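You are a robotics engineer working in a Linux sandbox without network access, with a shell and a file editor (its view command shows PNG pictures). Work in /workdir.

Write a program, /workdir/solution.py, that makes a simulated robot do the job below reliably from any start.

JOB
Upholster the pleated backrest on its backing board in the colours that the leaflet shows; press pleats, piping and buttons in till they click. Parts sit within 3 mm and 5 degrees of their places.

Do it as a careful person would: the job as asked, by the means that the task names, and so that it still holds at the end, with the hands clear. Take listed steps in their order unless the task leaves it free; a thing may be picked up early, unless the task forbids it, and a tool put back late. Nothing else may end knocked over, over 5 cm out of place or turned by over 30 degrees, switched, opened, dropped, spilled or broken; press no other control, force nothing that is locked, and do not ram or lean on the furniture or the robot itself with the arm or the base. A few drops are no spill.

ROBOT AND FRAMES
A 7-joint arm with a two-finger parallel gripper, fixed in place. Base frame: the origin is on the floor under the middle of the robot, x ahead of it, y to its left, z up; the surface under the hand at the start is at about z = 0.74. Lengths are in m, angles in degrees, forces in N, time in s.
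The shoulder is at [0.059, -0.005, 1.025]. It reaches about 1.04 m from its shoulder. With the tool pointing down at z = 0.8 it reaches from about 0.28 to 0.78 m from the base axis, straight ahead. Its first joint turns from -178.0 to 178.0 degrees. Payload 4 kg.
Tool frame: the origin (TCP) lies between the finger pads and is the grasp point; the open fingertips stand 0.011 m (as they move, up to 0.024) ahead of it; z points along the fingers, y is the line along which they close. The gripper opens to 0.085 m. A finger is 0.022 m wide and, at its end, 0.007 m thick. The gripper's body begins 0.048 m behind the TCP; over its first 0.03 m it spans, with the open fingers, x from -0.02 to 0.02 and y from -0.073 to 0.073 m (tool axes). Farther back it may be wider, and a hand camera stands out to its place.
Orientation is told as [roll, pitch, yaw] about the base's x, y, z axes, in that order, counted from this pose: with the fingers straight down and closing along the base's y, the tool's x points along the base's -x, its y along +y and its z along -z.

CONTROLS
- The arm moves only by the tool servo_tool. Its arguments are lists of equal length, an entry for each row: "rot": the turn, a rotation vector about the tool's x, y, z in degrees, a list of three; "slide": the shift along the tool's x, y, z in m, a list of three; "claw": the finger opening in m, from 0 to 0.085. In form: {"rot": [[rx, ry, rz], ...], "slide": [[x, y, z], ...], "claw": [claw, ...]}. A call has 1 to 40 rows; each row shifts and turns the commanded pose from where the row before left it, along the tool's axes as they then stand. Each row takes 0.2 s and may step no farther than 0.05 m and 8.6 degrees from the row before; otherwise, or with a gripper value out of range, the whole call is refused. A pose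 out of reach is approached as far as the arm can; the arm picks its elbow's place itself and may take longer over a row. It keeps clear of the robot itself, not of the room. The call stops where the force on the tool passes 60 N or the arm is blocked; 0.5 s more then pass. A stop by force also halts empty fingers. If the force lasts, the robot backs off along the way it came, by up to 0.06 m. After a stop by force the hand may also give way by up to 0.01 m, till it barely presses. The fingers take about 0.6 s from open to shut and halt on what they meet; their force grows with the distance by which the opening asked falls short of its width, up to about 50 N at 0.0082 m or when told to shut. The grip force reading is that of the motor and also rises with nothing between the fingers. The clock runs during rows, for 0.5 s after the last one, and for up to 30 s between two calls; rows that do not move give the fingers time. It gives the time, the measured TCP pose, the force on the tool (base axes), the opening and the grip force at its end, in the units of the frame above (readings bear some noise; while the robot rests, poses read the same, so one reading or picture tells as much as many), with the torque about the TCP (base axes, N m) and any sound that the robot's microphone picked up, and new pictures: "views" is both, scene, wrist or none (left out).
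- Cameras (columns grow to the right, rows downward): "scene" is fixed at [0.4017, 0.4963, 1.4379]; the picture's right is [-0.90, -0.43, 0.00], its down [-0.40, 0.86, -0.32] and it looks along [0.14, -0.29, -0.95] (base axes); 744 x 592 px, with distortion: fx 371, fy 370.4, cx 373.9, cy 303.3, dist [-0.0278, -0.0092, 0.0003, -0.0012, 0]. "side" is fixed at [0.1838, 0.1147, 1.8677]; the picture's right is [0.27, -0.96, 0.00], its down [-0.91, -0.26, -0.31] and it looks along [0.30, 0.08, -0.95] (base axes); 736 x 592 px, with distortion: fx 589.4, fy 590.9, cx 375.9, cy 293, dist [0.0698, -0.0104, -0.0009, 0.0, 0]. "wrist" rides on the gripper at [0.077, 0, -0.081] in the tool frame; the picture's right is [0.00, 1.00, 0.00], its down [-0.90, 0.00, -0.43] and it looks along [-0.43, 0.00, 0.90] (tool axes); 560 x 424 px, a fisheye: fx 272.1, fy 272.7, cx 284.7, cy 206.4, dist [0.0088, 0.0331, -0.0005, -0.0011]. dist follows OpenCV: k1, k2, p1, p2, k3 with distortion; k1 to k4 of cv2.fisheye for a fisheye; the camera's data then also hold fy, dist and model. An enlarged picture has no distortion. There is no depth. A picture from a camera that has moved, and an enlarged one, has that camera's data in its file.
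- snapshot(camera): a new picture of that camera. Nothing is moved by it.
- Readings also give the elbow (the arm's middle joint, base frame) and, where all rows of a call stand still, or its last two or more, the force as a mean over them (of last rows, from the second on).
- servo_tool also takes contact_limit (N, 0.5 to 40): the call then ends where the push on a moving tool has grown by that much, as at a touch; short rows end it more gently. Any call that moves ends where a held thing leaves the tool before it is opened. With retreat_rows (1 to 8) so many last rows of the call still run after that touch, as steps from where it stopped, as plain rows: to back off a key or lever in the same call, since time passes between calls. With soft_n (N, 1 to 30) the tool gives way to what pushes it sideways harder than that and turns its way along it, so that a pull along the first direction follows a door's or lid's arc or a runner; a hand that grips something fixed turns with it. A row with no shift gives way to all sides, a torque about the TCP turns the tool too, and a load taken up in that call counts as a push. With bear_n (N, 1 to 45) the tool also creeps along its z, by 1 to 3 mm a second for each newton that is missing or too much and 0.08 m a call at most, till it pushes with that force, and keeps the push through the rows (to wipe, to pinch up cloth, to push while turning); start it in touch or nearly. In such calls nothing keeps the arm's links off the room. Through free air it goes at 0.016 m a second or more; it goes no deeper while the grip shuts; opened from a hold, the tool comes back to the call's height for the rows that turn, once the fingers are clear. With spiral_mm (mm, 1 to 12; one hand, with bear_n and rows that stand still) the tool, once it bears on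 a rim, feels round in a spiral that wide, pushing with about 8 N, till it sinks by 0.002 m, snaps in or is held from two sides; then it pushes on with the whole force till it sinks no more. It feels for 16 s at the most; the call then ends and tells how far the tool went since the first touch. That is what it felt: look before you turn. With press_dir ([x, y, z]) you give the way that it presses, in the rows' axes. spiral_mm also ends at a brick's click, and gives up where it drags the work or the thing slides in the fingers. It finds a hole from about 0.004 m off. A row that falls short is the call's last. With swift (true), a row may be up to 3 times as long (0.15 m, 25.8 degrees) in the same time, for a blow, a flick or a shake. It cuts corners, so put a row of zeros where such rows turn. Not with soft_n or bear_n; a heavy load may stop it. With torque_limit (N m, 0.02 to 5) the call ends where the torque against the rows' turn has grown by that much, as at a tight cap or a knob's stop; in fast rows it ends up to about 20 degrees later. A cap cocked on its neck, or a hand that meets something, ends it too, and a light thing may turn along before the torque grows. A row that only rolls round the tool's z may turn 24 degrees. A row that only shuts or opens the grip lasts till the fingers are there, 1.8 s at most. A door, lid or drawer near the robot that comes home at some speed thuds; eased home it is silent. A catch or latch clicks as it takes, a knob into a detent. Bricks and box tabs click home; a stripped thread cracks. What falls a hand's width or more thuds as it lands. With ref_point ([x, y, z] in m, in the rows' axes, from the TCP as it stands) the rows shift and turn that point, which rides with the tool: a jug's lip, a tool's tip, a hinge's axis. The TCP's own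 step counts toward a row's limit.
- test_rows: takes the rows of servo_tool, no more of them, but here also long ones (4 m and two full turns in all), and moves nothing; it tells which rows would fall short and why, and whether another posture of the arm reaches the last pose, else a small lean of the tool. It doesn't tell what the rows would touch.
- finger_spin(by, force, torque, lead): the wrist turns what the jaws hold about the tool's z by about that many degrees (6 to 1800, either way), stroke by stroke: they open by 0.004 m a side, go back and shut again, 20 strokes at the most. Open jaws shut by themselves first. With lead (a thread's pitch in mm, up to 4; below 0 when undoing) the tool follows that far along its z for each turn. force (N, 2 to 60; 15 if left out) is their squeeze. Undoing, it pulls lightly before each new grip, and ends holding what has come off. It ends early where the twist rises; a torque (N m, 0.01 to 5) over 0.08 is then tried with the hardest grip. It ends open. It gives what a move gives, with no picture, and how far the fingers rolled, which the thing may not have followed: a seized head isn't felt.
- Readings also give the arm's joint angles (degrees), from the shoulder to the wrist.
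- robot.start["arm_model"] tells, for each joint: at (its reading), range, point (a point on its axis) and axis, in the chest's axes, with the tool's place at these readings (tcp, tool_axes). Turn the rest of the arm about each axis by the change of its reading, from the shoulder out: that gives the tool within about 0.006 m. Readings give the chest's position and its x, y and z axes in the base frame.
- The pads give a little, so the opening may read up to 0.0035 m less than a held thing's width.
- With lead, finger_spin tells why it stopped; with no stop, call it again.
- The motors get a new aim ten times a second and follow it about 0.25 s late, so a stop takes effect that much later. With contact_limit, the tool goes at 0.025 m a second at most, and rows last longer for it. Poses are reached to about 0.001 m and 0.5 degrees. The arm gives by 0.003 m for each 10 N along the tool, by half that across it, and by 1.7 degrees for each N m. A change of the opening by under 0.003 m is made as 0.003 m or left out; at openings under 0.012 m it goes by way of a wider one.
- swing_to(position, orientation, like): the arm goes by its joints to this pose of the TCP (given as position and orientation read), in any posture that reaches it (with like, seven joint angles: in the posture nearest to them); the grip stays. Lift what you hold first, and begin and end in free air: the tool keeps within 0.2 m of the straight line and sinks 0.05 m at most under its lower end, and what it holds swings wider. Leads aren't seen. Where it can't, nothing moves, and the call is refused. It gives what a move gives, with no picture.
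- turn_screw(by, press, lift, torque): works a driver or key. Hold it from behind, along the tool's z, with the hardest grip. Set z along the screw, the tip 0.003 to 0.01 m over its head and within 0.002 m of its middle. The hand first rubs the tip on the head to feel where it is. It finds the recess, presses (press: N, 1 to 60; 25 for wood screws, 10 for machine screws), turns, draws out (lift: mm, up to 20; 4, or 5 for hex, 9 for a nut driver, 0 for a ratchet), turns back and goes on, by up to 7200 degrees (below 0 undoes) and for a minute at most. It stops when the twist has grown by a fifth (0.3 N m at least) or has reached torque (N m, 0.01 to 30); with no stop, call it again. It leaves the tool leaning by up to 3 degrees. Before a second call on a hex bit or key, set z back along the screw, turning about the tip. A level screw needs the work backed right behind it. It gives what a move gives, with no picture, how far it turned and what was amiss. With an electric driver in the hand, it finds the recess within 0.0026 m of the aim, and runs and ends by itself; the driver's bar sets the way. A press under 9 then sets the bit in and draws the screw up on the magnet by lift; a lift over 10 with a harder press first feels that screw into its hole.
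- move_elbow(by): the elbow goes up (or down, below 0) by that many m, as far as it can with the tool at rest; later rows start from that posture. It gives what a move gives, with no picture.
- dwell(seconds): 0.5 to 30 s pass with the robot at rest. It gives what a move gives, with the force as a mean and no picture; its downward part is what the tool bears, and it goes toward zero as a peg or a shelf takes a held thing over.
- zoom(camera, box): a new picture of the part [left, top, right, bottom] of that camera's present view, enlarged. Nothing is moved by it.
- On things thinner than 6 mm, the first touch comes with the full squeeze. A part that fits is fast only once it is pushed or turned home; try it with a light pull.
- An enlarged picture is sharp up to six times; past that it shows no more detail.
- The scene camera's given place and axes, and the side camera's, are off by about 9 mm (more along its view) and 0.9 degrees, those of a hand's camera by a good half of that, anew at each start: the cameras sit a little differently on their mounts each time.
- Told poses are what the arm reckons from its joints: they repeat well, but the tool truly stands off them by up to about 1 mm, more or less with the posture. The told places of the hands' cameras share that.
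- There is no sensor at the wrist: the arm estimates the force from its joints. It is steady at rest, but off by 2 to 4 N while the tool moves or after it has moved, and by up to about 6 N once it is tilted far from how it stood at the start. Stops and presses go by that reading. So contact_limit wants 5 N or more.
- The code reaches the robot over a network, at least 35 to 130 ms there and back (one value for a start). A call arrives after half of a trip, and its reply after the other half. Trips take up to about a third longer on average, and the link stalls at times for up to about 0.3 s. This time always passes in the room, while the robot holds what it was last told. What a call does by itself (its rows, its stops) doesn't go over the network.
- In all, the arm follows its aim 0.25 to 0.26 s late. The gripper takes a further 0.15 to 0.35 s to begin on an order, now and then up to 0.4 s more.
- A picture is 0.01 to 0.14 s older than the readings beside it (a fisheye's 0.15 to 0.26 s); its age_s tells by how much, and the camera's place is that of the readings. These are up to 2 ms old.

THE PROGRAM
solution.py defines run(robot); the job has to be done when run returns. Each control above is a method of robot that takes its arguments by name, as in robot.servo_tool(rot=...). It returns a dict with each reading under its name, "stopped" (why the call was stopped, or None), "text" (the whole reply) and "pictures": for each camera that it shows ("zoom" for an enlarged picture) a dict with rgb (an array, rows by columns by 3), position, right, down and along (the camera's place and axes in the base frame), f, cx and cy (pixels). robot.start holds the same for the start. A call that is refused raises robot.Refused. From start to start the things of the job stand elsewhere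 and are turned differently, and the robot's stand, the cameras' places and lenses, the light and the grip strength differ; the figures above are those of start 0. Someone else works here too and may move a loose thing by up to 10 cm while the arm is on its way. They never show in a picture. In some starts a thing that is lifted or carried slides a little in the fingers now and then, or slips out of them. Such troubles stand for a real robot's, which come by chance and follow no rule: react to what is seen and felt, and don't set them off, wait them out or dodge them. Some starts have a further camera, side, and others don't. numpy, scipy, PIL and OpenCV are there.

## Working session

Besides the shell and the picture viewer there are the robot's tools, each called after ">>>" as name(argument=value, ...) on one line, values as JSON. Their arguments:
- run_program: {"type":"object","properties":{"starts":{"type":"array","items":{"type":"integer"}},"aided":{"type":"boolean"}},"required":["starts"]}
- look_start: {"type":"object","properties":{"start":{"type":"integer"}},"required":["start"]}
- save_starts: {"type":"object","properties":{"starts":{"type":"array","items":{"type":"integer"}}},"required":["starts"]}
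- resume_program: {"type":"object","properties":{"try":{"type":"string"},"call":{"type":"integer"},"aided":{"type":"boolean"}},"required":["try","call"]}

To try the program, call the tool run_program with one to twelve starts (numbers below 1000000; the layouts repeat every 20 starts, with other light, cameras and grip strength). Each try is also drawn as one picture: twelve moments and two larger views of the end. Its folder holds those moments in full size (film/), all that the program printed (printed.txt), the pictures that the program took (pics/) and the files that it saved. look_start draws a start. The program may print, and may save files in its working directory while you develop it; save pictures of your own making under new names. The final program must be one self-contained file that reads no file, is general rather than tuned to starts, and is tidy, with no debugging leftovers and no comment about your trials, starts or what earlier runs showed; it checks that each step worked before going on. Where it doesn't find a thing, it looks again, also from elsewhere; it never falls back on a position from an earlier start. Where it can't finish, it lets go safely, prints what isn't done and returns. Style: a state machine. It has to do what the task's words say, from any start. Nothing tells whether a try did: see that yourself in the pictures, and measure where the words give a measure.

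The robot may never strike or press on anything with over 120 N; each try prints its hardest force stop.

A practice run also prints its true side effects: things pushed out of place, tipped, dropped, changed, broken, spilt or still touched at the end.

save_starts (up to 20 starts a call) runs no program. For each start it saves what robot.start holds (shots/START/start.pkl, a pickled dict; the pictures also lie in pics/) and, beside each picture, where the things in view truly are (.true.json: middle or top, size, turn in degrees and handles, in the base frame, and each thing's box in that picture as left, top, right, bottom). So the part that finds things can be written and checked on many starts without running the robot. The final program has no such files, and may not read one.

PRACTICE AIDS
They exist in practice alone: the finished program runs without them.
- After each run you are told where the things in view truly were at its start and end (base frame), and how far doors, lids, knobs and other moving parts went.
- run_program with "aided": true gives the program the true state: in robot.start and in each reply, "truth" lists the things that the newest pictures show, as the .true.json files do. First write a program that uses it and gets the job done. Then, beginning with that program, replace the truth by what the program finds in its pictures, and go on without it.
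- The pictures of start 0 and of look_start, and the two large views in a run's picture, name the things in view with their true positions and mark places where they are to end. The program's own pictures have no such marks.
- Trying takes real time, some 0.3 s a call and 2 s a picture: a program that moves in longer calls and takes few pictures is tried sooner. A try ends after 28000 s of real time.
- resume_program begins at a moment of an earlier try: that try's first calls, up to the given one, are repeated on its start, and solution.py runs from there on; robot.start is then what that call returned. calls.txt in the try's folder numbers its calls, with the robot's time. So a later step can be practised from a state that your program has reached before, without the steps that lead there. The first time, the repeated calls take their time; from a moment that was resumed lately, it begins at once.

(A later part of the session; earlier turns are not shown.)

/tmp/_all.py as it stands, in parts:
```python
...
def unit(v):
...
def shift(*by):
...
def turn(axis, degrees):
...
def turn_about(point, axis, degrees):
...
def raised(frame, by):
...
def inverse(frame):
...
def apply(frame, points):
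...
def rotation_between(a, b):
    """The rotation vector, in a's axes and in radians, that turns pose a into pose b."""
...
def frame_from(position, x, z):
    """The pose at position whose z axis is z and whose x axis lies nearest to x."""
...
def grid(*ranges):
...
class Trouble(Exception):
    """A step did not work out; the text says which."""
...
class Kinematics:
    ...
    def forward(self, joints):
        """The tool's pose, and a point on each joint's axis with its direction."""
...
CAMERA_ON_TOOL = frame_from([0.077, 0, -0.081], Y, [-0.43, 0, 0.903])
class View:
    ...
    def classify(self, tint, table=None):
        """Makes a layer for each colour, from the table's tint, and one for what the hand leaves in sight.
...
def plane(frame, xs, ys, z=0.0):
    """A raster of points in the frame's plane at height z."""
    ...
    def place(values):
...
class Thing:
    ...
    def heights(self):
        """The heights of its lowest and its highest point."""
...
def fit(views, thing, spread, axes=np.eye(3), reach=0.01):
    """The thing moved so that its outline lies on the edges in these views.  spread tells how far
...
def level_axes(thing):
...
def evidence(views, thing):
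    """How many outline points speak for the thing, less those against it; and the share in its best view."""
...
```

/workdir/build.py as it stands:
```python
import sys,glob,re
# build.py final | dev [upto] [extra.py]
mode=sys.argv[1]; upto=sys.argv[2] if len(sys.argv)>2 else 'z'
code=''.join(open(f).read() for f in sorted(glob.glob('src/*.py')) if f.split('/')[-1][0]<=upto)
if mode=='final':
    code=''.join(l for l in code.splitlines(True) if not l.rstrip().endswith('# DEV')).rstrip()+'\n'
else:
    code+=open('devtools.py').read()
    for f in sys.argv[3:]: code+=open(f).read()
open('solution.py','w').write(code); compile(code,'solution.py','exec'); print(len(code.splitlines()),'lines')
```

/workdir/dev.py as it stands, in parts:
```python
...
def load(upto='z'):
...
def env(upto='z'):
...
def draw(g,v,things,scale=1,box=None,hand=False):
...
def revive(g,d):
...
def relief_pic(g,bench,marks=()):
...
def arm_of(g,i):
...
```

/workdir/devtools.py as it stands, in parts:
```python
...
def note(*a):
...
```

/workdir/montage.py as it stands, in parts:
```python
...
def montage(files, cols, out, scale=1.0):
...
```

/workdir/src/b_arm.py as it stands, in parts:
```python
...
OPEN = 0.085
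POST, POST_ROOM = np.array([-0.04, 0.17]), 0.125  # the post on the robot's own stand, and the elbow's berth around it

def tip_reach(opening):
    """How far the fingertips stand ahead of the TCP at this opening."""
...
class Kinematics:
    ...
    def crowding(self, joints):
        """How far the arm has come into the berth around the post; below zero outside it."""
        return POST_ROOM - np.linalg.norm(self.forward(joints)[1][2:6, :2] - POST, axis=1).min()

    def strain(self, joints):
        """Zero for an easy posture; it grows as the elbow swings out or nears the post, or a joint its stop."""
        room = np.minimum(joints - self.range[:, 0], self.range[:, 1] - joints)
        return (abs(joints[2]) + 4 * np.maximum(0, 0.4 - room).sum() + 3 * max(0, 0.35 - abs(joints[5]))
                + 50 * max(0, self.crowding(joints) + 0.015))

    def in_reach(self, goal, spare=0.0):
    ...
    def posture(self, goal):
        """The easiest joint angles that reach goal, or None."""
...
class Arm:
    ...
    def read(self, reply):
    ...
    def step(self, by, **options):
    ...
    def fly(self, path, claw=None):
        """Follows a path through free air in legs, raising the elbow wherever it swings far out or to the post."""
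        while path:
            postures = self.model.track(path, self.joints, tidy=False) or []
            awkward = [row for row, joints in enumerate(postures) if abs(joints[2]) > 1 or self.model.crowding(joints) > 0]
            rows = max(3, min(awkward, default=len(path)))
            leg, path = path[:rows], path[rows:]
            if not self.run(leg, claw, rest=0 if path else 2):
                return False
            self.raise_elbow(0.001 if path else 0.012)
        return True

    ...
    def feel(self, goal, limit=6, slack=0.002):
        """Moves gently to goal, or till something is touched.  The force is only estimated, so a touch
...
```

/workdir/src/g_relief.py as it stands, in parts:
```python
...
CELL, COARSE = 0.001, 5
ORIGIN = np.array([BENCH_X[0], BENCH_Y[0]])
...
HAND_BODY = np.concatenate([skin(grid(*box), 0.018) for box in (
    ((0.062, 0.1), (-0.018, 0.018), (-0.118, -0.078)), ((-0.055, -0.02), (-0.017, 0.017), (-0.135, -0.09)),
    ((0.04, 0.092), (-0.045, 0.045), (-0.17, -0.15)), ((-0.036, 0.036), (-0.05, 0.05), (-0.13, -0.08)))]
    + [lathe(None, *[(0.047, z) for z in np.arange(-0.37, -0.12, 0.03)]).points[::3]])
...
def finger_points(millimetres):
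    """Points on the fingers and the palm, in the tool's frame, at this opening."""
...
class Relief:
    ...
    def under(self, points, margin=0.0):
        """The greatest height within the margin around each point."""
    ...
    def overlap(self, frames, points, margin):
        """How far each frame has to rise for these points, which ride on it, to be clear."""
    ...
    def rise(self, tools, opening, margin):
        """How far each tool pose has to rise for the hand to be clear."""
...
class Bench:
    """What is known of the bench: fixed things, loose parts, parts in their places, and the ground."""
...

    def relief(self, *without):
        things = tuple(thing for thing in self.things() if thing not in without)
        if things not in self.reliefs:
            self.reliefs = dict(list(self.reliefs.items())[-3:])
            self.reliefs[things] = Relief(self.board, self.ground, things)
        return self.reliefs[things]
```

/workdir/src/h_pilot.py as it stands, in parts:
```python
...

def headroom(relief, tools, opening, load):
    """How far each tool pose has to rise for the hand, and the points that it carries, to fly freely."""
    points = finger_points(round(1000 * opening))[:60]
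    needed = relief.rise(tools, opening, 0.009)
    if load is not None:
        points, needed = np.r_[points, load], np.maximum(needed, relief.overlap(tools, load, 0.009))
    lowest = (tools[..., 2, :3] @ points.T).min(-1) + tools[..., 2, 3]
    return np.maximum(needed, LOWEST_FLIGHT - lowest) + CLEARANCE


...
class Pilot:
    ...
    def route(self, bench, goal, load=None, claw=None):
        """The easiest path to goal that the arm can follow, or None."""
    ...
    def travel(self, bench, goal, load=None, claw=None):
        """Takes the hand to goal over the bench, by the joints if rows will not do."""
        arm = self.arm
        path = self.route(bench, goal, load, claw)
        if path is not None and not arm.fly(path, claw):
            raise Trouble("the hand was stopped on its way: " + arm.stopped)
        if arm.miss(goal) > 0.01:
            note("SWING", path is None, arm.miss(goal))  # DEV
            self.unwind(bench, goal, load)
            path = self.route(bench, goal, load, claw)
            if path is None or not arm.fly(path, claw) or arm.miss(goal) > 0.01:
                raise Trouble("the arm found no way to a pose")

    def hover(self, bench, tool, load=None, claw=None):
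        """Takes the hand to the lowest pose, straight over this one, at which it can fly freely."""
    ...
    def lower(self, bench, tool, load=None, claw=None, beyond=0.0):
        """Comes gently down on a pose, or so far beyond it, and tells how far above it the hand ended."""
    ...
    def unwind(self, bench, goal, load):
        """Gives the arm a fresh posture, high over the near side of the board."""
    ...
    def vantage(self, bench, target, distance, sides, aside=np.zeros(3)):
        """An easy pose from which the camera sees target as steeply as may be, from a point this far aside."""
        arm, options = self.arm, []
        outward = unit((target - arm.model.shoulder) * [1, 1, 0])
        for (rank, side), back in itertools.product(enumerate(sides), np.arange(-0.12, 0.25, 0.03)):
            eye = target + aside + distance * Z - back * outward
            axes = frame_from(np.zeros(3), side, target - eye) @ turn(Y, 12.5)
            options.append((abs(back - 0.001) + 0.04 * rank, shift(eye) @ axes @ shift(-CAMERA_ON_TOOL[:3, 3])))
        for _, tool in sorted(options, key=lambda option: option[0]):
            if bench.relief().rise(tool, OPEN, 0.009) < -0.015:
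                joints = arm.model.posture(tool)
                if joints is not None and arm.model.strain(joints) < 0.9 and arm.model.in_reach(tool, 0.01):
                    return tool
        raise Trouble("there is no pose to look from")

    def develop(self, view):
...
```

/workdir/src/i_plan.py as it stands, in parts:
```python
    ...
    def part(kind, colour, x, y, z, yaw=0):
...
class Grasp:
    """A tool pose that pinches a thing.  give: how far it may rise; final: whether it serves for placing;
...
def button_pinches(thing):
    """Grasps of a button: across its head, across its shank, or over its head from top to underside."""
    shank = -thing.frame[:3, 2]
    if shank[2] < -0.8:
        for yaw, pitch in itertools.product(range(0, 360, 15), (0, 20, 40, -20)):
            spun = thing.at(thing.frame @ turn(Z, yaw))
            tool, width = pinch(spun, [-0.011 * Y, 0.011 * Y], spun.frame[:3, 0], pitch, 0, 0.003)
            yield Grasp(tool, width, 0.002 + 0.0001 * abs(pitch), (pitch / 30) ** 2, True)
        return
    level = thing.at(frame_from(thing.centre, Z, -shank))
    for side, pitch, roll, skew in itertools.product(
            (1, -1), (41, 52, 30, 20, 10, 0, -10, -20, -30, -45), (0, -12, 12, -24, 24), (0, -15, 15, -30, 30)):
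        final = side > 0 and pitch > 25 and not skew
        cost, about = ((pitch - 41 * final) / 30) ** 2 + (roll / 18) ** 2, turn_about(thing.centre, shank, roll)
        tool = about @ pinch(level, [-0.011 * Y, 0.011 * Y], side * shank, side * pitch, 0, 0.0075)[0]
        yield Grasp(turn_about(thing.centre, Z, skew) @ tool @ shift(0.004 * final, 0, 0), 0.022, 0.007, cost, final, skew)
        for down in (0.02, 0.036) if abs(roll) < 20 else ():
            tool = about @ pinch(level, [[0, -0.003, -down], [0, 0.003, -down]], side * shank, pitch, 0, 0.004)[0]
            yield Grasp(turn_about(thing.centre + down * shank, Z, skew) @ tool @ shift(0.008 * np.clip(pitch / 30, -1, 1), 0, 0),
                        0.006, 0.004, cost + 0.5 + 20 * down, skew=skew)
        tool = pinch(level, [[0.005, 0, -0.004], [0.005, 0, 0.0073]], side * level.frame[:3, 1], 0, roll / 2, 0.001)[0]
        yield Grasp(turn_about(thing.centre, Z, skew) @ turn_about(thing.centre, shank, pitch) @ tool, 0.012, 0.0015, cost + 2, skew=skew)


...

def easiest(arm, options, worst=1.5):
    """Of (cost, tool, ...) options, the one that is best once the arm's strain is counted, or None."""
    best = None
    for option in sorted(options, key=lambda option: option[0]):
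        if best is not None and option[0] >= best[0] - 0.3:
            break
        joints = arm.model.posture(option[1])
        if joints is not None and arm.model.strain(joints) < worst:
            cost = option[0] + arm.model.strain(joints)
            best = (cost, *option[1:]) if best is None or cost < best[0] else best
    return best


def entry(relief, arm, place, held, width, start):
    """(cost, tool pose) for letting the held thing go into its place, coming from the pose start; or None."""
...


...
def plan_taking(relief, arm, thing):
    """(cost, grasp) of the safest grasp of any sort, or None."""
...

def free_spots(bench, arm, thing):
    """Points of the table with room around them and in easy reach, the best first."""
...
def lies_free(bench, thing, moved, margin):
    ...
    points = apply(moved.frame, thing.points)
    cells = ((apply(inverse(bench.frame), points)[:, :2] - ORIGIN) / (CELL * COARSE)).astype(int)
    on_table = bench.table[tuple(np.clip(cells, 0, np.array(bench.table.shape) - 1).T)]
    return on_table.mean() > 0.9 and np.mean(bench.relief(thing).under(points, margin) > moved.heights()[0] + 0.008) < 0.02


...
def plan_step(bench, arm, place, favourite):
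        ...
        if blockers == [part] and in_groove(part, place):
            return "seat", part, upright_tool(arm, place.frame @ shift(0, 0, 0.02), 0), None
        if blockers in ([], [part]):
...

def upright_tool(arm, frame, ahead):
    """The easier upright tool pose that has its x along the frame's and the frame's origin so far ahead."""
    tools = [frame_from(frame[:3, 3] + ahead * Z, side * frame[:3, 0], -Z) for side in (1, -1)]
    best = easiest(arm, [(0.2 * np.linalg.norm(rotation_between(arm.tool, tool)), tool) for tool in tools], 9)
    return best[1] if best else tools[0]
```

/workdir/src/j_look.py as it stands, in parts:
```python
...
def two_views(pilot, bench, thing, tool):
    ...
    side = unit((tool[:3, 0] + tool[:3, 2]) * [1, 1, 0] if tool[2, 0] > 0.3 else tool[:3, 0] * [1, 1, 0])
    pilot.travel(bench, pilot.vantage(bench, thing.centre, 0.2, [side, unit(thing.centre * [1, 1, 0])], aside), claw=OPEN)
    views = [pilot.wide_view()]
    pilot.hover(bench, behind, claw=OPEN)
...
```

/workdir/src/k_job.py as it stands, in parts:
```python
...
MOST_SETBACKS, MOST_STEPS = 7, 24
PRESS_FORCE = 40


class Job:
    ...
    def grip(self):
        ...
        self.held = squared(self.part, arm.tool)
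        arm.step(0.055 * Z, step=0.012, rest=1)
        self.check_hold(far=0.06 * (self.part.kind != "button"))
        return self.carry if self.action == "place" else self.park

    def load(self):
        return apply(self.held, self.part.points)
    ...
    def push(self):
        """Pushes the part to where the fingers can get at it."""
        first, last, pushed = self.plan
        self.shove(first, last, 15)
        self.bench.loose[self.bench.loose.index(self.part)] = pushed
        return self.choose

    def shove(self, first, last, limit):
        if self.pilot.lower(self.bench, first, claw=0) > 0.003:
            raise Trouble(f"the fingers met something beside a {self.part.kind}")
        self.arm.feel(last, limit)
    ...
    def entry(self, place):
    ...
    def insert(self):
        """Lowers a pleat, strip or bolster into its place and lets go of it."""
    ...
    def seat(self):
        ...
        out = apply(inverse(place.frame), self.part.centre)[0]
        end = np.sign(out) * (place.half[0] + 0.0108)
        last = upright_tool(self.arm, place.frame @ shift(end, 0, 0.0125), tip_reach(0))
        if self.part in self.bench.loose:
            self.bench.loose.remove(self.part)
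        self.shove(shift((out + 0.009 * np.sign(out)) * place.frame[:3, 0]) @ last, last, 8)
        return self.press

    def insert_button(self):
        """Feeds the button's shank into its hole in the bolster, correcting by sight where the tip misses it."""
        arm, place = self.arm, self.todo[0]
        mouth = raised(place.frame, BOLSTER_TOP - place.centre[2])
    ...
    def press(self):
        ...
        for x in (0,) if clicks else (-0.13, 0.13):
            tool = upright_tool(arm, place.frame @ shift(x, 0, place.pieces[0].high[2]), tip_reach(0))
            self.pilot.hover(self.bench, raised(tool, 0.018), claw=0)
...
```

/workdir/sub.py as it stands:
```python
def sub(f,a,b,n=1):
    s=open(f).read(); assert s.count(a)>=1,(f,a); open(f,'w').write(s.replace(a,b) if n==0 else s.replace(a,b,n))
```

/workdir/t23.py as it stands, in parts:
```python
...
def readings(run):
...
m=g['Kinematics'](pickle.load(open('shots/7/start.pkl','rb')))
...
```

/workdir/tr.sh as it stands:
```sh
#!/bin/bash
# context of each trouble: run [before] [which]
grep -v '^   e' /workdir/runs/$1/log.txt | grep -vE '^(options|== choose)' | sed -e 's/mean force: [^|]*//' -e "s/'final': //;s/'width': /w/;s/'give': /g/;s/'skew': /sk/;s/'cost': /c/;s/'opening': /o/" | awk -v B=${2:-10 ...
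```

View /workdir/v/w.png

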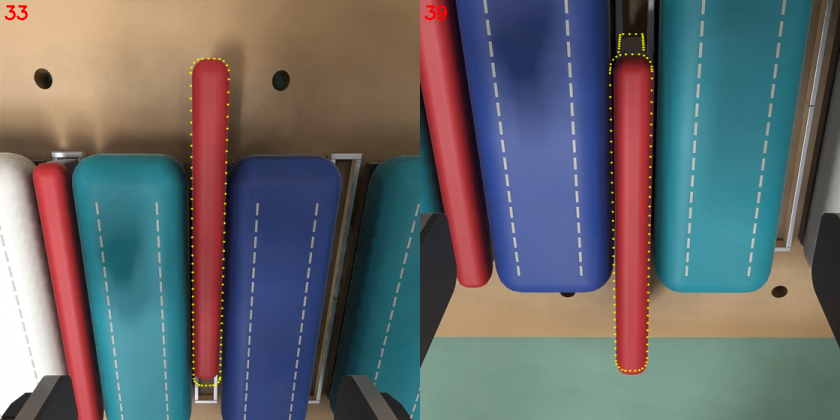

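```bash
cd /workdir && python3 - <<'E'
import dev,pickle,glob
globals().update(dev.env('j'))
for run,k in (('021_start5',33),('021_start5',39),('025_start22',41)):
    d=pickle.load(open(glob.glob(f'runs/{run}/k{k:03d}_*.pkl')[0],'rb')); V=[dev.revive(globals(),w) for w in d['views']]
    for v in V: v.classify(d['tint'])
    t=Thing(*d['part'][:3]); 
    for _ in range(3): t=fit(V,t,(10,10,10,12,12,5),level_axes(t),0.004)
    F=inverse(d['frame'])@t.frame
    print(run,k,(F[:3,3]*1000).round(1),F[:3,0].round(3),F[:3,2].round(3),[np.round(evidence([v],t),2) for v in V], 'top ends',(apply(F,[[-.067,0,.0165],[.067,0,.0165]])*1000).round(1).tolist())
E
sed -n '552,575p' runs/025_start22/log.txt | cut -c1-170
```

```text
021_start5 33 [33.  32.4 18.6] [ 0.999 -0.012  0.035] [-0.037 -0.206  0.978] [array([24.13,  0.7 ]), array([23.85,  0.7 ])] top ends [[-34.5, 29.8, 32.4], [99.4, 28.1, 37.1]]
021_start5 39 [-41.  -31.4  21.1] [ 1.    -0.001 -0.021] [0.021 0.066 0.998] [array([31.2,  1. ]), array([27.56,  0.87])] top ends [[-107.6, -30.3, 38.9], [26.4, -30.4, 36.2]]
025_start22 41 [-42.3 -32.2  21.2] [ 1.    -0.004 -0.026] [0.027 0.069 0.997] [array([26.28,  0.9 ]), array([28.98,  0.85])] top ends [[-108.9, -30.8, 39.4], [25.1, -31.3, 35.9]]
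   e [-0.6, 0.1, -0.5] [-0.2, -0.1, -0.1]
   > t488.9 [0.4607, 0.1782, 0.8137] [-53.9, -0.3, -134.9] F[2.9, -2.0, -1.1] gap 0.0336 q[-7, 62, -13, 77, -26, 83, 54] 
   e [0.3, 0.1, 0.1] [-0.1, -0.1, -0.1]
   > t490.2 [0.4659, 0.173, 0.8019] [-53.9, -0.3, -134.9] F[2.4, -1.4, -0.7] gap 0.0336 q[-7, 64, -13, 75, -26, 83, 55] 
   e [0.1, 0.3, 0.0] [-0.1, -0.1, -0.1]
   > t491.6 [0.4644, 0.1745, 0.8051] [-53.9, -0.3, -134.9] F[4.9, -1.7, -2.4] gap 0.0448 q[-7, 63, -13, 76, -26, 83, 55] mean force: [4.57, -1.7, -2.39]
   e [0.1, 0.2, -0.1] [-0.1, -0.1, -0.1]
   > t493.7 [0.4418, 0.1521, 0.8052] [-53.8, -0.3, -134.9] F[3.4, -0.9, -3.0] gap 0.0452 q[-10, 61, -13, 81, -25, 81, 58] 
   e [-0.4, -0.1, 0.0] [-0.2, -0.1, -0.1]
   > t494.5 [0.442, 0.1517, 0.8458] [-53.6, -0.2, -134.9] F[3.7, -1.0, -1.8] gap 0.0448 q[-9, 57, -12, 82, -26, 84, 56] 
   e [-0.1, -0.5, 0.6] [-0.4, -0.0, -0.1]
== seat
   > t497.2 [0.4392, 0.1554, 0.8152] [-0.1, -0.1, -135.1] F[1.4, -0.1, 1.2] gap 0.0 q[26, 32, 5, 112, -5, 36, 27] mean force: [1.33, -0.04, 0.99]
   e [-0.2, 0.2, -0.5] [0.1, -0.1, 0.1]
   > t498.7 [0.4397, 0.1556, 0.8091] [-0.2, -0.1, -135.1] F[0.4, -0.4, 0.4] gap 0.0 q[25, 33, 5, 112, -5, 35, 27] stopped in row 3: touch'
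   e [0.3, 0.4, 0.8] [0.2, -0.1, 0.1]
   > t499.9 [0.4395, 0.1554, 0.809] [-0.1, 0.1, -135.1] F[1.3, -1.7, 0.6] gap 0.0 q[25, 33, 5, 112, -5, 35, 27] stopped in row 1: touch'
   e [0.1, 0.2, 4.3] [0.1, 0.1, 0.1]
TROUBLE the fingers met something beside a strip
== recover
   > t501.1 [0.4396, 0.1555, 0.8091] [-0.1, 0.1, -135.1] F[1.4, -1.0, 0.9] gap 0.008 q[25, 33, 5, 112, -5, 35, 27] mean force: [1.26, -1.41, 0.87]
   e [0.1, 0.1, 0.1] [0.1, 0.1, 0.1]
   > t502.4 [0.4389, 0.1551, 0.8602] [-0.1, 0.2, -135.1] F[1.5, -0.9, -2.1] gap 0.008 q[26, 27, 5, 110, -4, 43, 26] 
   e [-0.6, -0.3, 0.3] [0.1, 0.2, 0.1]
```

```bash
cd /workdir && python3 - <<'E'
from t23 import *
P=np.array([-0.04,0.17])
for run in ('025_start22','025_start23','021_start7'):
    out=[]
    for t,T,q in readings(run):
        p=m.forward(q)[1]; up=np.linspace(p[1],p[3],12)
        out.append((np.linalg.norm(up[:,:2]-P,axis=1).min().round(3),np.linalg.norm(p[3,:2]-P).round(3),t,np.degrees(q).round().astype(int).tolist(),T[:2,3].tolist()))
    out.sort(); seen=[]
    for o in out:
        if all(abs(o[2]-s)>5 for s in seen): seen.append(o[2]); print(run,*o)
        if len(seen)>4: break
E
grep -c elbow runs/025_start2*/log.txt; grep -h -o "leant[^|]*" runs/025_start2*/log.txt | sort | uniq -c; ./tr.sh 025_start23 4 1; ./tr.sh 025_start23 9 2; ./tr.sh 025_start21 9 1
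```

```text
025_start22 0.037 0.073 825.6 [112, 37, 55, 115, 160, -42, 81] [0.2432, 0.3459]
025_start22 0.076 0.164 1190.6 [100, 51, 45, 85, -12, 54, -92] [0.3099, 0.478]
025_start22 0.084 0.092 1227.7 [97, 31, 22, 111, 1, 58, -88] [0.1614, 0.3028]
025_start22 0.085 0.09 16.6 [97, 30, 22, 79, -4, 67, -32] [0.1535, 0.5219]
025_start22 0.087 0.087 849.6 [99, 20, 34, 118, 6, 40, -103] [0.2498, 0.3311]
025_start23 0.072 0.097 704.3 [101, 36, 35, 99, -16, 46, 11] [0.2026, 0.4693]
025_start23 0.085 0.114 404.6 [97, 37, 37, 112, -9, 29, 33] [0.2859, 0.4004]
025_start23 0.088 0.149 711.8 [96, 45, 28, 81, -2, 57, -53] [0.2442, 0.5194]
025_start23 0.092 0.202 788.2 [95, 58, 25, 62, 3, 62, -61] [0.2446, 0.606]
025_start23 0.095 0.095 632.4 [98, 18, 23, 99, -1, 54, -31] [0.1756, 0.4547]
021_start7 0.055 0.104 143.2 [107, 41, 60, 118, -52, 24, -23] [0.3407, 0.4035]
021_start7 0.075 0.077 74.1 [100, 28, 35, 125, 18, 14, -96] [0.285, 0.3751]
021_start7 0.096 0.25 861.4 [94, 74, 79, 104, -44, 47, -54] [0.4892, 0.2222]
021_start7 0.096 0.25 867.1 [94, 74, 80, 104, -43, 47, -54] [0.4888, 0.2227]
021_start7 0.122 0.164 919.5 [85, 39, 56, 78, -25, 69, -32] [0.4197, 0.4251]
runs/025_start21/log.txt:71
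runs/025_start22/log.txt:51
runs/025_start23/log.txt:55
runs/025_start24/log.txt:31
--- 1
== record
keep 54 done 610.8
STEP 5 park button [-0.014, 0.553, 0.751] {w0.022, g0.007, False, sk0, c0.4721, o0.036} [-0.332, 0.084, -0.94]
== look
TROUBLE there is no pose to look from
--- 2
   > t988.6 [0.3104, 0.6498, 0.8169] [2.8, 40.4, -31.5] F[1.5, -1.7, 0.2] gap 0.0848 q[43, 70, -27, 47, -16, 67, 101] 
   > t990.1 [0.3102, 0.6498, 0.8168] [2.8, 40.3, -31.5] F[0.6, -1.5, -1.7] gap 0.0848 q[48, 68, -10, 47, -33, 70, 108] 
keep 80 look 990.1
refit button [0.757, -0.745, -0.144] up [0.987, -0.0, 0.16] z 0.7513 [[42.1755, 0.8521], [46.6136, 0.9049]]
STEP 1 park button [0.265, 0.682, 0.751] {w0.012, g0.0015, False, sk-30, c5.2222, o0.035} [-0.261, 0.214, -0.941]
== grip
   > t993.3 [0.2717, 0.6752, 0.8194] [-0.7, 19.5, -41.2] F[1.2, -1.2, -0.6] gap 0.0352 q[65, 64, 3, 44, -24, 69, 83] 
   > t995.7 [0.2724, 0.6755, 0.7761] [-0.8, 19.5, -41.2] F[2.9, -0.6, -1.0] gap 0.0352 q[65, 67, 2, 46, -24, 65, 84] 
   > t997.2 [0.2749, 0.6765, 0.7826] [-0.6, 19.8, -41.2] F[0.7, -1.3, 1.4] gap 0.0 q[65, 67, 2, 45, -23, 65, 84] | stopped in row 1: the held thing left the tool; the commanded pose is now the measure
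TROUBLE the fingers did not close on the button
--- 1
   > t897.7 [0.4633, 0.164, 0.8483] [-0.9, 21.7, 159.3] F[-0.5, -1.9, 1.1] gap 0.0853 q[67, 32, 46, 122, 160, -20, 148] 
   > t900.3 [0.5702, 0.1073, 0.8267] [-11.9, -10.1, 159.7] F[-0.8, -0.4, 1.4] gap 0.0853 q[11, 45, 14, 85, 151, -60, 175] 
keep 71 look 900.3
refit button [-0.374, -0.225, 0.069] up [0.988, -0.0, 0.157] z 0.7516 [[33.9601, 0.7495], [44.4701, 0.8858]]
STEP 1 park button [0.532, 0.139, 0.752] {w0.006, g0.004, False, sk0, c2.5786, o0.014} [-0.088, 0.254, -0.963]
== grip
   > t903.9 [0.5655, 0.1225, 0.8168] [-11.9, -10.1, 160.1] F[-1.7, -2.7, 1.4] gap 0.0143 q[13, 46, 14, 86, 150, -58, 174] 
   > t906.5 [0.5647, 0.1223, 0.7685] [-11.9, -10.1, 160.1] F[0.0, 0.8, 2.1] gap 0.0143 q[11, 50, 10, 88, 150, -52, 176] 
   > t908.1 [0.5655, 0.1225, 0.7713] [-12.4, -9.8, 160.2] F[-0.9, 0.6, 4.9] gap 0.0 q[10, 49, 10, 88, 150, -51, 176] 
TROUBLE the fingers did not close on the button
```

```bash
cd /workdir && python3 - <<'E'
import dev,pickle,glob
globals().update(dev.env('j')); from montage import montage
ims=[]
for j in (0,1):
  for run,k in (('025_start21',71),('025_start23',80),('025_start22',90),('025_start22',43)):
    d=pickle.load(open(glob.glob(f'runs/{run}/k{k:03d}_*.pkl')[0],'rb')); v=dev.revive(globals(),d['views'][j])
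    ims.append(dev.draw(globals(),v,[Thing(*d['part'][:3])]))
montage(ims,4,'v/w.png',.7)
E
grep -E "^(STEP|TROUBLE)" runs/025_start23/log.txt | tail -12 | cut -c1-190; grep -E "^(STEP|TROUBLE)" runs/025_start21/log.txt | tail -8 | cut -c1-190
```

```text
STEP 3 place button [0.241, 0.464, 0.751] {'width': 0.022, 'give': 0.007, 'final': True, 'skew': 0, 'cost': 0.0, 'opening': 0.036} [-0.631, 0.178, -0.755]
STEP 2 park button [0.137, 0.625, 0.751] {'width': 0.012, 'give': 0.0015, 'final': False, 'skew': 15, 'cost': 2.6944, 'opening': 0.029} [0.0, 0.0, -1.0]
STEP 2 park button [0.137, 0.625, 0.751] {'width': 0.012, 'give': 0.0015, 'final': False, 'skew': 15, 'cost': 2.6944, 'opening': 0.029} [0.0, 0.0, -1.0]
STEP 2 place button [0.241, 0.466, 0.751] {'width': 0.022, 'give': 0.007, 'final': True, 'skew': 0, 'cost': 0.0, 'opening': 0.036} [-0.567, 0.33, -0.755]
STEP 2 place button [0.242, 0.467, 0.751] {'width': 0.022, 'give': 0.007, 'final': True, 'skew': 0, 'cost': 0.0, 'opening': 0.036} [-0.566, 0.331, -0.755]
STEP 1 park button [0.265, 0.683, 0.751] {'width': 0.012, 'give': 0.0015, 'final': False, 'skew': -15, 'cost': 6.0067, 'opening': 0.023} [-0.526, 0.381, -0.761]
STEP 1 park button [0.265, 0.682, 0.751] {'width': 0.012, 'give': 0.0015, 'final': False, 'skew': -30, 'cost': 5.2222, 'opening': 0.035} [-0.261, 0.214, -0.941]
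TROUBLE the fingers did not close on the button
STEP 1 park button [0.273, 0.691, 0.751] {'width': 0.006, 'give': 0.004, 'final': False, 'skew': 0, 'cost': 1.4131, 'opening': 0.02} [0.113, 0.132, -0.985]
STEP 1 park button [0.273, 0.689, 0.752] {'width': 0.006, 'give': 0.004, 'final': False, 'skew': 0, 'cost': 1.4082, 'opening': 0.02} [0.112, 0.133, -0.985]
STEP 1 place button [0.227, 0.46, 0.751] {'width': 0.022, 'give': 0.007, 'final': True, 'skew': 0, 'cost': 0.1344, 'opening': 0.036} [0.087, 0.492, -0.866]
STEP 1 place button [0.236, 0.459, 0.751] {'width': 0.022, 'give': 0.007, 'final': True, 'skew': 0, 'cost': 0.1344, 'opening': 0.036} [0.022, 0.5, -0.866]
STEP 2 place button [0.569, 0.014, 0.751] {'width': 0.022, 'give': 0.007, 'final': True, 'skew': 0, 'cost': 0.1344, 'opening': 0.036} [-0.416, 0.278, -0.866]
STEP 1 park button [0.533, 0.139, 0.752] {'width': 0.006, 'give': 0.004, 'final': False, 'skew': 0, 'cost': 2.5927, 'opening': 0.014} [-0.086, 0.254, -0.963]
STEP 1 park button [0.532, 0.139, 0.752] {'width': 0.006, 'give': 0.004, 'final': False, 'skew': 0, 'cost': 2.5786, 'opening': 0.014} [-0.088, 0.254, -0.963]
TROUBLE the fingers did not close on the button
STEP 1 park button [0.534, 0.139, 0.752] {'width': 0.012, 'give': 0.0015, 'final': False, 'skew': 0, 'cost': 2.4444, 'opening': 0.026} [0.14, 0.643, -0.753]
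STEP 1 park button [0.534, 0.139, 0.751] {'width': 0.012, 'give': 0.0015, 'final': False, 'skew': 0, 'cost': 2.4444, 'opening': 0.026} [0.141, 0.643, -0.753]
STEP 1 place button [0.539, 0.064, 0.751] {'width': 0.022, 'give': 0.007, 'final': True, 'skew': 0, 'cost': 0.1344, 'opening': 0.036} [0.489, 0.103, -0.866]
STEP 1 place button [0.538, 0.064, 0.751] {'width': 0.022, 'give': 0.007, 'final': True, 'skew': 0, 'cost': 0.1344, 'opening': 0.036} [0.49, 0.102, -0.866]
```

View /workdir/v/w.png

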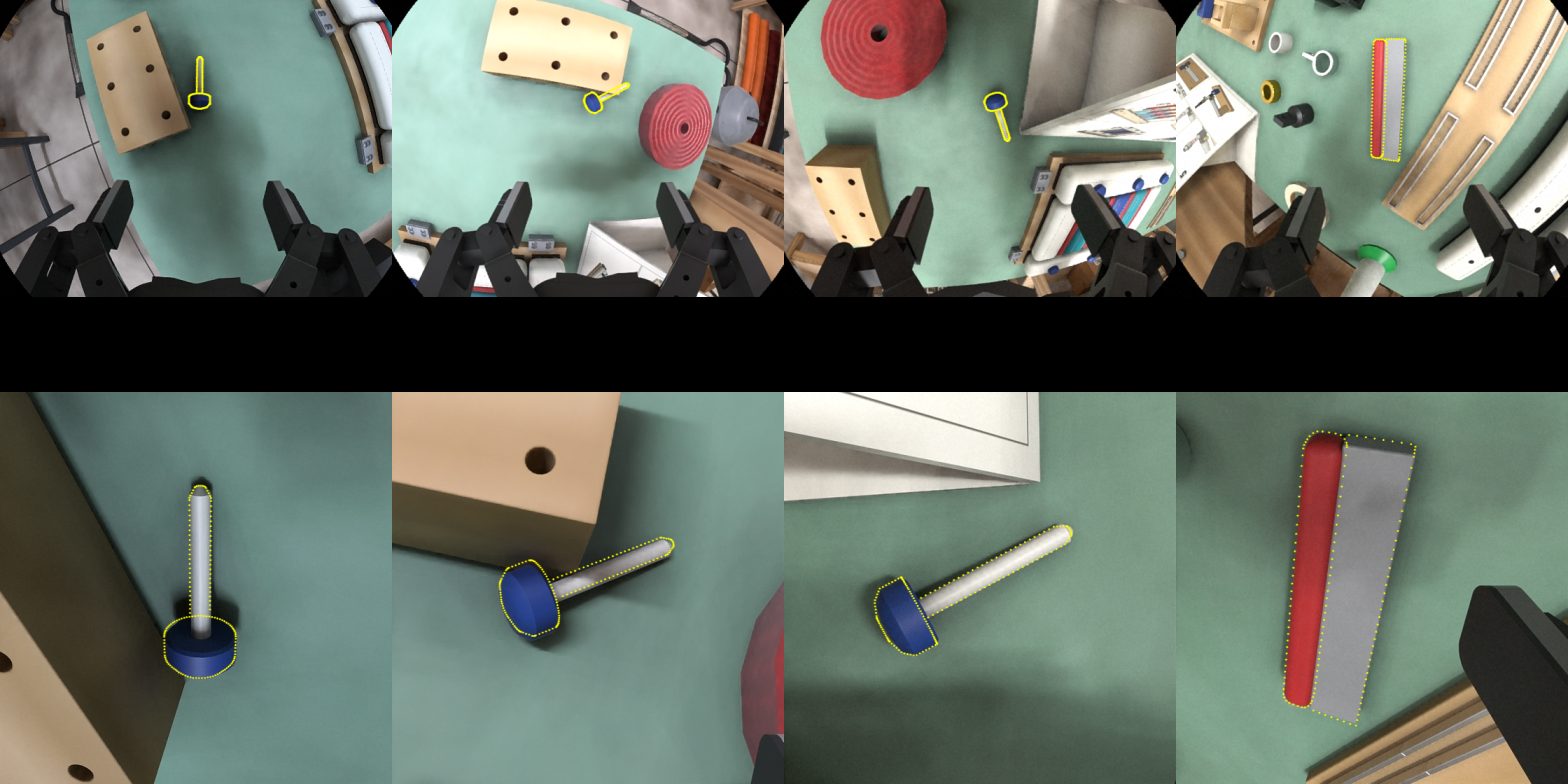

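```bash
cd /workdir && python3 - <<'E'
from sub import sub
# post and wrist
sub('src/b_arm.py','np.array([-0.04, 0.17]), 0.125 ','np.array([-0.04, 0.17]), 0.1 ')
sub('src/b_arm.py',"and the elbow's berth around it","and the arm's berth around it")
sub('src/b_arm.py','''        return POST_ROOM - np.linalg.norm(self.forward(joints)[1][2:6, :2] - POST, axis=1).min()
''','''        points = self.forward(joints)[1][:, :2]
        return POST_ROOM - np.linalg.norm(np.linspace(points[1:5], points[2:6], 5) - POST, axis=-1).min()
''')
sub('src/b_arm.py','''        """Zero for an easy posture; it grows as the elbow swings out or nears the post, or a joint its stop."""''',
'''        """Zero for an easy posture.  It grows as the elbow swings out, a joint nears its stop, the wrist
        straightens or the arm nears the post."""''')
sub('src/b_arm.py','''3 * max(0, 0.35 - abs(joints[5]))
                + 50 * max(0, self.crowding(joints) + 0.015))''','''3 * max(0, 0.55 - joints[5])
                + 50 * max(0, self.crowding(joints) + 0.02))''')
sub('src/b_arm.py','''            awkward = [row for row, joints in enumerate(postures) if abs(joints[2]) > 1 or self.model.crowding(joints) > 0]
            rows = max(3, min(awkward, default=len(path)))
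''','''            awkward = [row for row, joints in enumerate(postures)
                       if abs(joints[2]) > (0.2 if self.model.crowding(joints) > -0.03 else 1)]
            rows = max(2, min(awkward, default=len(path)))
''')
# vantage
sub('src/h_pilot.py','''            options.append((abs(back - 0.001) + 0.04 * rank, shift(eye) @ axes @ shift(-CAMERA_ON_TOOL[:3, 3])))
        for _, tool in sorted(options, key=lambda option: option[0]):
            if bench.relief().rise(tool, OPEN, 0.009) < -0.015:
                joints = arm.model.posture(tool)
                if joints is not None and arm.model.strain(joints) < 0.9 and arm.model.in_reach(tool, 0.01):
                    return tool
        raise Trouble("there is no pose to look from")
''','''            tool = shift(eye) @ axes @ shift(-CAMERA_ON_TOOL[:3, 3])
            if bench.relief().rise(tool, OPEN, 0.009) < -0.015 and arm.model.in_reach(tool, 0.01):
                options.append((10 * abs(back) + 0.3 * rank, tool))
        best = easiest(arm, options)
        if best is None:
            raise Trouble("there is no pose to look from")
        return best[1]
''')
s=open('src/i_plan.py').read(); a=s.index('def easiest('); b=s.index('def entry(relief')
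E=s[a:b]; open('src/i_plan.py','w').write(s[:a]+s[b:])
sub('src/h_pilot.py','def headroom(',E+'def headroom(')
sub('src/j_look.py','''    pilot.travel(bench, pilot.vantage(bench, thing.centre, 0.2, [side, unit(thing.centre * [1, 1, 0])], aside), claw=OPEN)
''','''    sides = [turn(Z, yaw)[:3, :3] @ side for yaw in (0, 50, -50, 100, -100, 180)]
    pilot.travel(bench, pilot.vantage(bench, thing.centre, 0.2, sides, aside), claw=OPEN)
''')
sub('src/h_pilot.py','''        arm = self.arm
        path = self.route(bench, goal, load, claw)
        if path is not None''','''        arm = self.arm
        if arm.joints[5] < 0 and load is None:
            self.unwind(bench, goal, load)
        path = self.route(bench, goal, load, claw)
        if path is not None''')
# grasps
sub('src/i_plan.py','0.006, 0.004, cost + 0.5 + 20 * down','0.006, 0.0025, cost + 0.5 + 20 * down')
sub('src/i_plan.py','''        yield Grasp(turn_about(thing.centre, Z, skew) @ turn_about(thing.centre, shank, pitch) @ tool, 0.012, 0.0015, cost + 2, skew=skew)
''','''        if abs(skew) < 20:
            yield Grasp(turn_about(thing.centre, Z, skew) @ turn_about(thing.centre, shank, pitch) @ tool,
                        0.012, 0.0015, cost + 2.5, skew=skew)
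''')
# upright tool
sub('src/i_plan.py','''def upright_tool(arm, frame, ahead):
    """The easier upright tool pose that has its x along the frame's and the frame's origin so far ahead."""
    tools = [frame_from(frame[:3, 3] + ahead * Z, side * frame[:3, 0], -Z) for side in (1, -1)]
    best = easiest(arm, [(0.2 * np.linalg.norm(rotation_between(arm.tool, tool)), tool) for tool in tools], 9)
    return best[1] if best else tools[0]
''','''def upright_tool(bench, arm, frame):
    """The better upright tool pose that has its x along the frame's and its shut fingertips on the origin."""
    tools = [frame_from(frame[:3, 3] + tip_reach(0) * Z, side * frame[:3, 0], -Z) for side in (1, -1)]
    costs = [0.2 * np.linalg.norm(rotation_between(arm.tool, tool)) + 5 * (bench.relief().overlap(tool, HAND_BODY, 0.015) > 0)
             for tool in tools]
    best = easiest(arm, zip(costs, tools), np.inf)
    return best[1] if best else tools[0]
''')
sub('src/i_plan.py','upright_tool(arm, place.frame @ shift(0, 0, 0.02), 0)','upright_tool(bench, arm, place.frame)')
sub('src/k_job.py','upright_tool(arm, place.frame @ shift(x, 0, place.pieces[0].high[2]), tip_reach(0))','upright_tool(self.bench, arm, place.frame @ shift(x, 0, place.pieces[0].high[2]))')
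sub('src/k_job.py','''        end = np.sign(out) * (place.half[0] + 0.0108)
        last = upright_tool(self.arm, place.frame @ shift(end, 0, 0.0125), tip_reach(0))
        if self.part in self.bench.loose:
            self.bench.loose.remove(self.part)
        self.shove(shift((out + 0.009 * np.sign(out)) * place.frame[:3, 0]) @ last, last, 8)
        return self.press
''','''        if self.part in self.bench.loose:
            self.bench.loose.remove(self.part)
        run_up = out + 0.018 * np.sign(out)
        first = upright_tool(self.bench, self.arm, place.frame @ shift(run_up + np.sign(out) * (place.half[0] + 0.0108), 0, 0.0125))
        self.pilot.hover(self.bench, raised(first, 0.025), claw=0)
        self.shove(first, shift(-run_up * place.frame[:3, 0]) @ first, 8)
        return self.press
''')
sub('src/k_job.py','''        first, last, pushed = self.plan
        self.shove(first, last, 15)
''','''        first, last, pushed = self.plan
        self.pilot.hover(self.bench, first, claw=0)
        self.shove(first, last, 15)
''')
sub('src/k_job.py','''        if self.pilot.lower(self.bench, first, claw=0) > 0.003:
''','''        self.arm.feel(first)
        if self.arm.tool[2, 3] > first[2, 3] + 0.003:
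''')
# inward
sub('src/g_relief.py','''    def relief(self, *without):''','''    def edge_room(self, points):
        """How far inside the table's edge each point lies; below zero outside it."""
        room = (ndimage.distance_transform_edt(self.table) - ndimage.distance_transform_edt(~self.table)) * COARSE * CELL
        cells = ((apply(inverse(self.frame), points)[..., :2] - ORIGIN) / (CELL * COARSE)).astype(int)
        return room[tuple(np.moveaxis(np.clip(cells, 0, np.array(room.shape) - 1), -1, 0))]

    def relief(self, *without):''')
sub('src/i_plan.py','''    cells = ((apply(inverse(bench.frame), points)[:, :2] - ORIGIN) / (CELL * COARSE)).astype(int)
    on_table = bench.table[tuple(np.clip(cells, 0, np.array(bench.table.shape) - 1).T)]
    return on_table.mean() > 0.9 and np.mean(bench.relief(thing).under(points, margin) > moved.heights()[0] + 0.008) < 0.02
''','''    return (np.mean(bench.edge_room(points) > 0) > 0.9
            and np.mean(bench.relief(thing).under(points, margin) > moved.heights()[0] + 0.008) < 0.02)
''')
sub('src/i_plan.py','''def free_spots(''','''def way_inward(bench, tool, opening, load, wanted):
    """Level tool poses that lead a load round whatever is in the way till it is so far inside the table's
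    edge, or as far as may be; none if it is there already."""
    if bench.edge_room(apply(tool, load)).min() > wanted:
        return []
    half, relief = 30, bench.relief()
    shifts = plane(np.eye(4), *[np.arange(-half, half + 1) * 0.005] * 2)[:, :, None]
    carried, fingers, body = (apply(tool, points) + shifts for points in (load, finger_points(round(1000 * opening)), HAND_BODY))
    hits = [sum((relief.under(points, margin + extra) > points[..., 2]).sum(-1)
                for points, extra in ((carried, 0), (fingers, 0), (body, 0.005))) for margin in (0, 0.005)]
    toll = np.where(hits[0] > hits[0][half, half], np.inf, 0.001 + 0.0005 * hits[1])
    cost = np.full(toll.shape, np.inf)
    for _ in range(2 * half):
        cost[half, half] = 0
        cost = np.minimum(cost, toll + ndimage.grey_erosion(cost, structure=-0.0004 * np.array([[1, 0, 1], [0, 0, 0], [1, 0, 1]])))
    cell = np.unravel_index((cost - np.minimum(bench.edge_room(carried).min(-1), wanted)).argmin(), cost.shape)
    path = []
    while cost[cell] > 0:
        path.insert(0, shift(shifts[cell]) @ tool)
        around = [tuple(near) for near in np.clip(grid(*[[-1, 0, 1]] * 2).reshape(-1, 2) + cell, 0, 2 * half)]
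        cell = min(around, key=lambda near: cost[near])
    return path


def free_spots(''')
sub('src/k_job.py','''        arm.step(0.055 * Z, step=0.012, rest=1)
''','''        self.lift()
''')
sub('src/k_job.py','''    def load(self):''','''    def lift(self):
        """Lifts the held part, but not over the table's edge: from there it is first brought inward."""
        arm, low = self.arm, raised(self.arm.aim, 0.008)
        inward = way_inward(self.bench, low, arm.gap, self.load(), EDGE_ROOM[self.part.kind])
        if inward:
            note("inward", len(inward), inward[-1][:3, 3] - low[:3, 3])  # DEV
            arm.run([low] + inward, contact_limit=10)
        arm.step((low[2, 3] + 0.047 - arm.aim[2, 3]) * Z, step=0.012, rest=1)

    def load(self):''')
sub('src/k_job.py','PRESS_FORCE = 40\n','PRESS_FORCE = 40\nEDGE_ROOM = {"pleat": 0.02, "bolster": 0.01, "strip": 0.04, "button": 0.09}\n')
E
cat > t24.py <<'E'
# way_inward on kept states: run k...
import dev,pickle,glob,sys,time
globals().update(dev.env('k')); from montage import montage
def state(run,k):
    d=pickle.load(open(glob.glob(f'runs/{run}/k{k:03d}_*.pkl')[0],'rb')); b=Bench(d['frame']); b.table=d['table']; b.ground=np.kron(d['ground'],np.ones((5,5),np.float32))
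    for kk,c,f,s in d['things']: (b.stands if c=='wood' else b.loose).append(Thing(kk,c,f))
    b.placed=[Thing(*t[:3]) for t in d['placed']]
    return d,b
if __name__=='__main__':
  ims=[]
  for run,k in (('025_start24',1),('025_start23',1),('025_start22',1),('025_start21',1)):
    d,b=state(run,2); arm=dev.arm_of(globals(),int(run[9:])); marks=[]
    b.loose=[t for t in b.loose if t.kind=='button']
    for t in list(b.loose):
        p=plan_taking(b.relief(t),arm,t)
        if not p: print('no plan'); continue
        b.loose.remove(t); gr=p[1]; load=apply(inverse(gr.tool)@t.frame,t.points); t0=time.time()
        W=way_inward(b,raised(gr.tool,.008),gr.width,load,.09); b.loose.append(t)
        print(run,round(p[0],1),b.edge_room(apply(t.frame,t.points)).min().round(3),len(W),W and b.edge_room(apply(W[-1],load)).min().round(3),round(time.time()-t0,2))
        if W: marks+=[(np.array([w[:3,3] for w in W]),(255,255,255)),(apply(W[-1],load),(0,0,255))]
    ims.append(dev.relief_pic(globals(),b,marks)[:,100:650])
  montage(ims,4,'v/w.png',.7)
E
OMP_NUM_THREADS=1 python3 t24.py
```

```text
025_start24 0.0 0.105 0 [] 0.01
025_start24 1.1 0.135 0 [] 0.01
025_start24 0.9 0.03 12 0.09 1.08
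025_start24 1.5 -0.015 42 0.09 0.92
025_start24 1.0 0.195 0 [] 0.01
025_start24 3.9 0.065 5 0.09 1.14
025_start23 2.9 0.03 9 0.09 0.94
025_start23 0.5 0.225 0 [] 0.01
025_start23 6.2 0.1 0 [] 0.01
025_start23 0.3 0.01 17 0.09 1.25
025_start23 1.3 0.02 6 0.045 1.06
025_start23 4.4 -0.02 7 0.005 1.14
025_start22 1.3 0.1 0 [] 0.01
025_start22 0.0 0.08 2 0.09 1.11
025_start22 0.6 -0.005 20 0.09 0.73
025_start22 7.3 0.145 0 [] 0.01
025_start22 0.3 0.015 14 0.09 1.0
025_start22 3.0 0.2 0 [] 0.01
025_start21 0.3 0.14 0 [] 0.01
025_start21 0.2 0.02 14 0.09 0.72
025_start21 0.7 0.075 3 0.09 0.89
025_start21 0.4 0.025 4 0.04 1.38
025_start21 0.2 0.02 13 0.09 1.29
025_start21 3.5 0.12 0 [] 0.01
```

View /workdir/v/w.png

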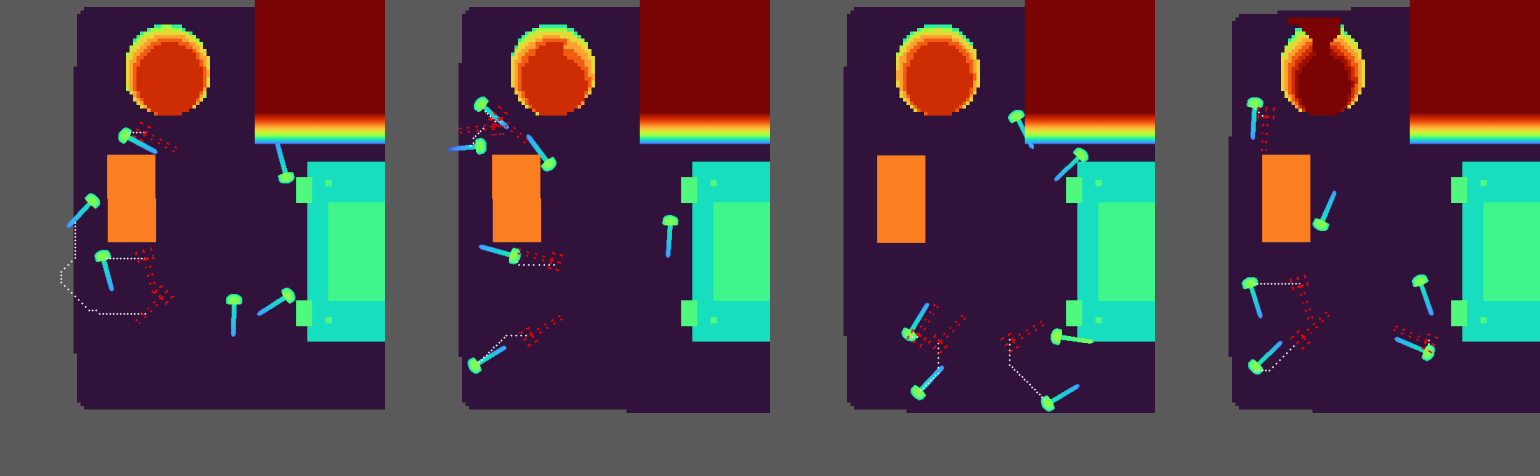

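```bash
cd /workdir && python3 - <<'E'
from sub import sub
sub('src/i_plan.py','''    toll = np.where(hits[0] > hits[0][half, half], np.inf, 0.001 + 0.0005 * hits[1])
''','''    room = np.minimum(bench.edge_room(carried).min(-1), wanted)
    toll = np.where((hits[0] > hits[0][half, half]) | (room < room[half, half] - 0.007), np.inf, 0.001 + 0.0005 * hits[1])
''')
sub('src/i_plan.py','(cost - np.minimum(bench.edge_room(carried).min(-1), wanted)).argmin()','(cost - room).argmin()')
E
OMP_NUM_THREADS=1 python3 t24.py | head -6; python3 build.py dev
```

```text
025_start24 0.0 0.105 0 [] 0.01
025_start24 1.1 0.135 0 [] 0.01
025_start24 0.9 0.03 12 0.09 0.96
025_start24 1.5 -0.015 29 0.04 0.65
025_start24 1.0 0.195 0 [] 0.01
025_start24 3.9 0.065 5 0.09 1.31
2094 lines
```

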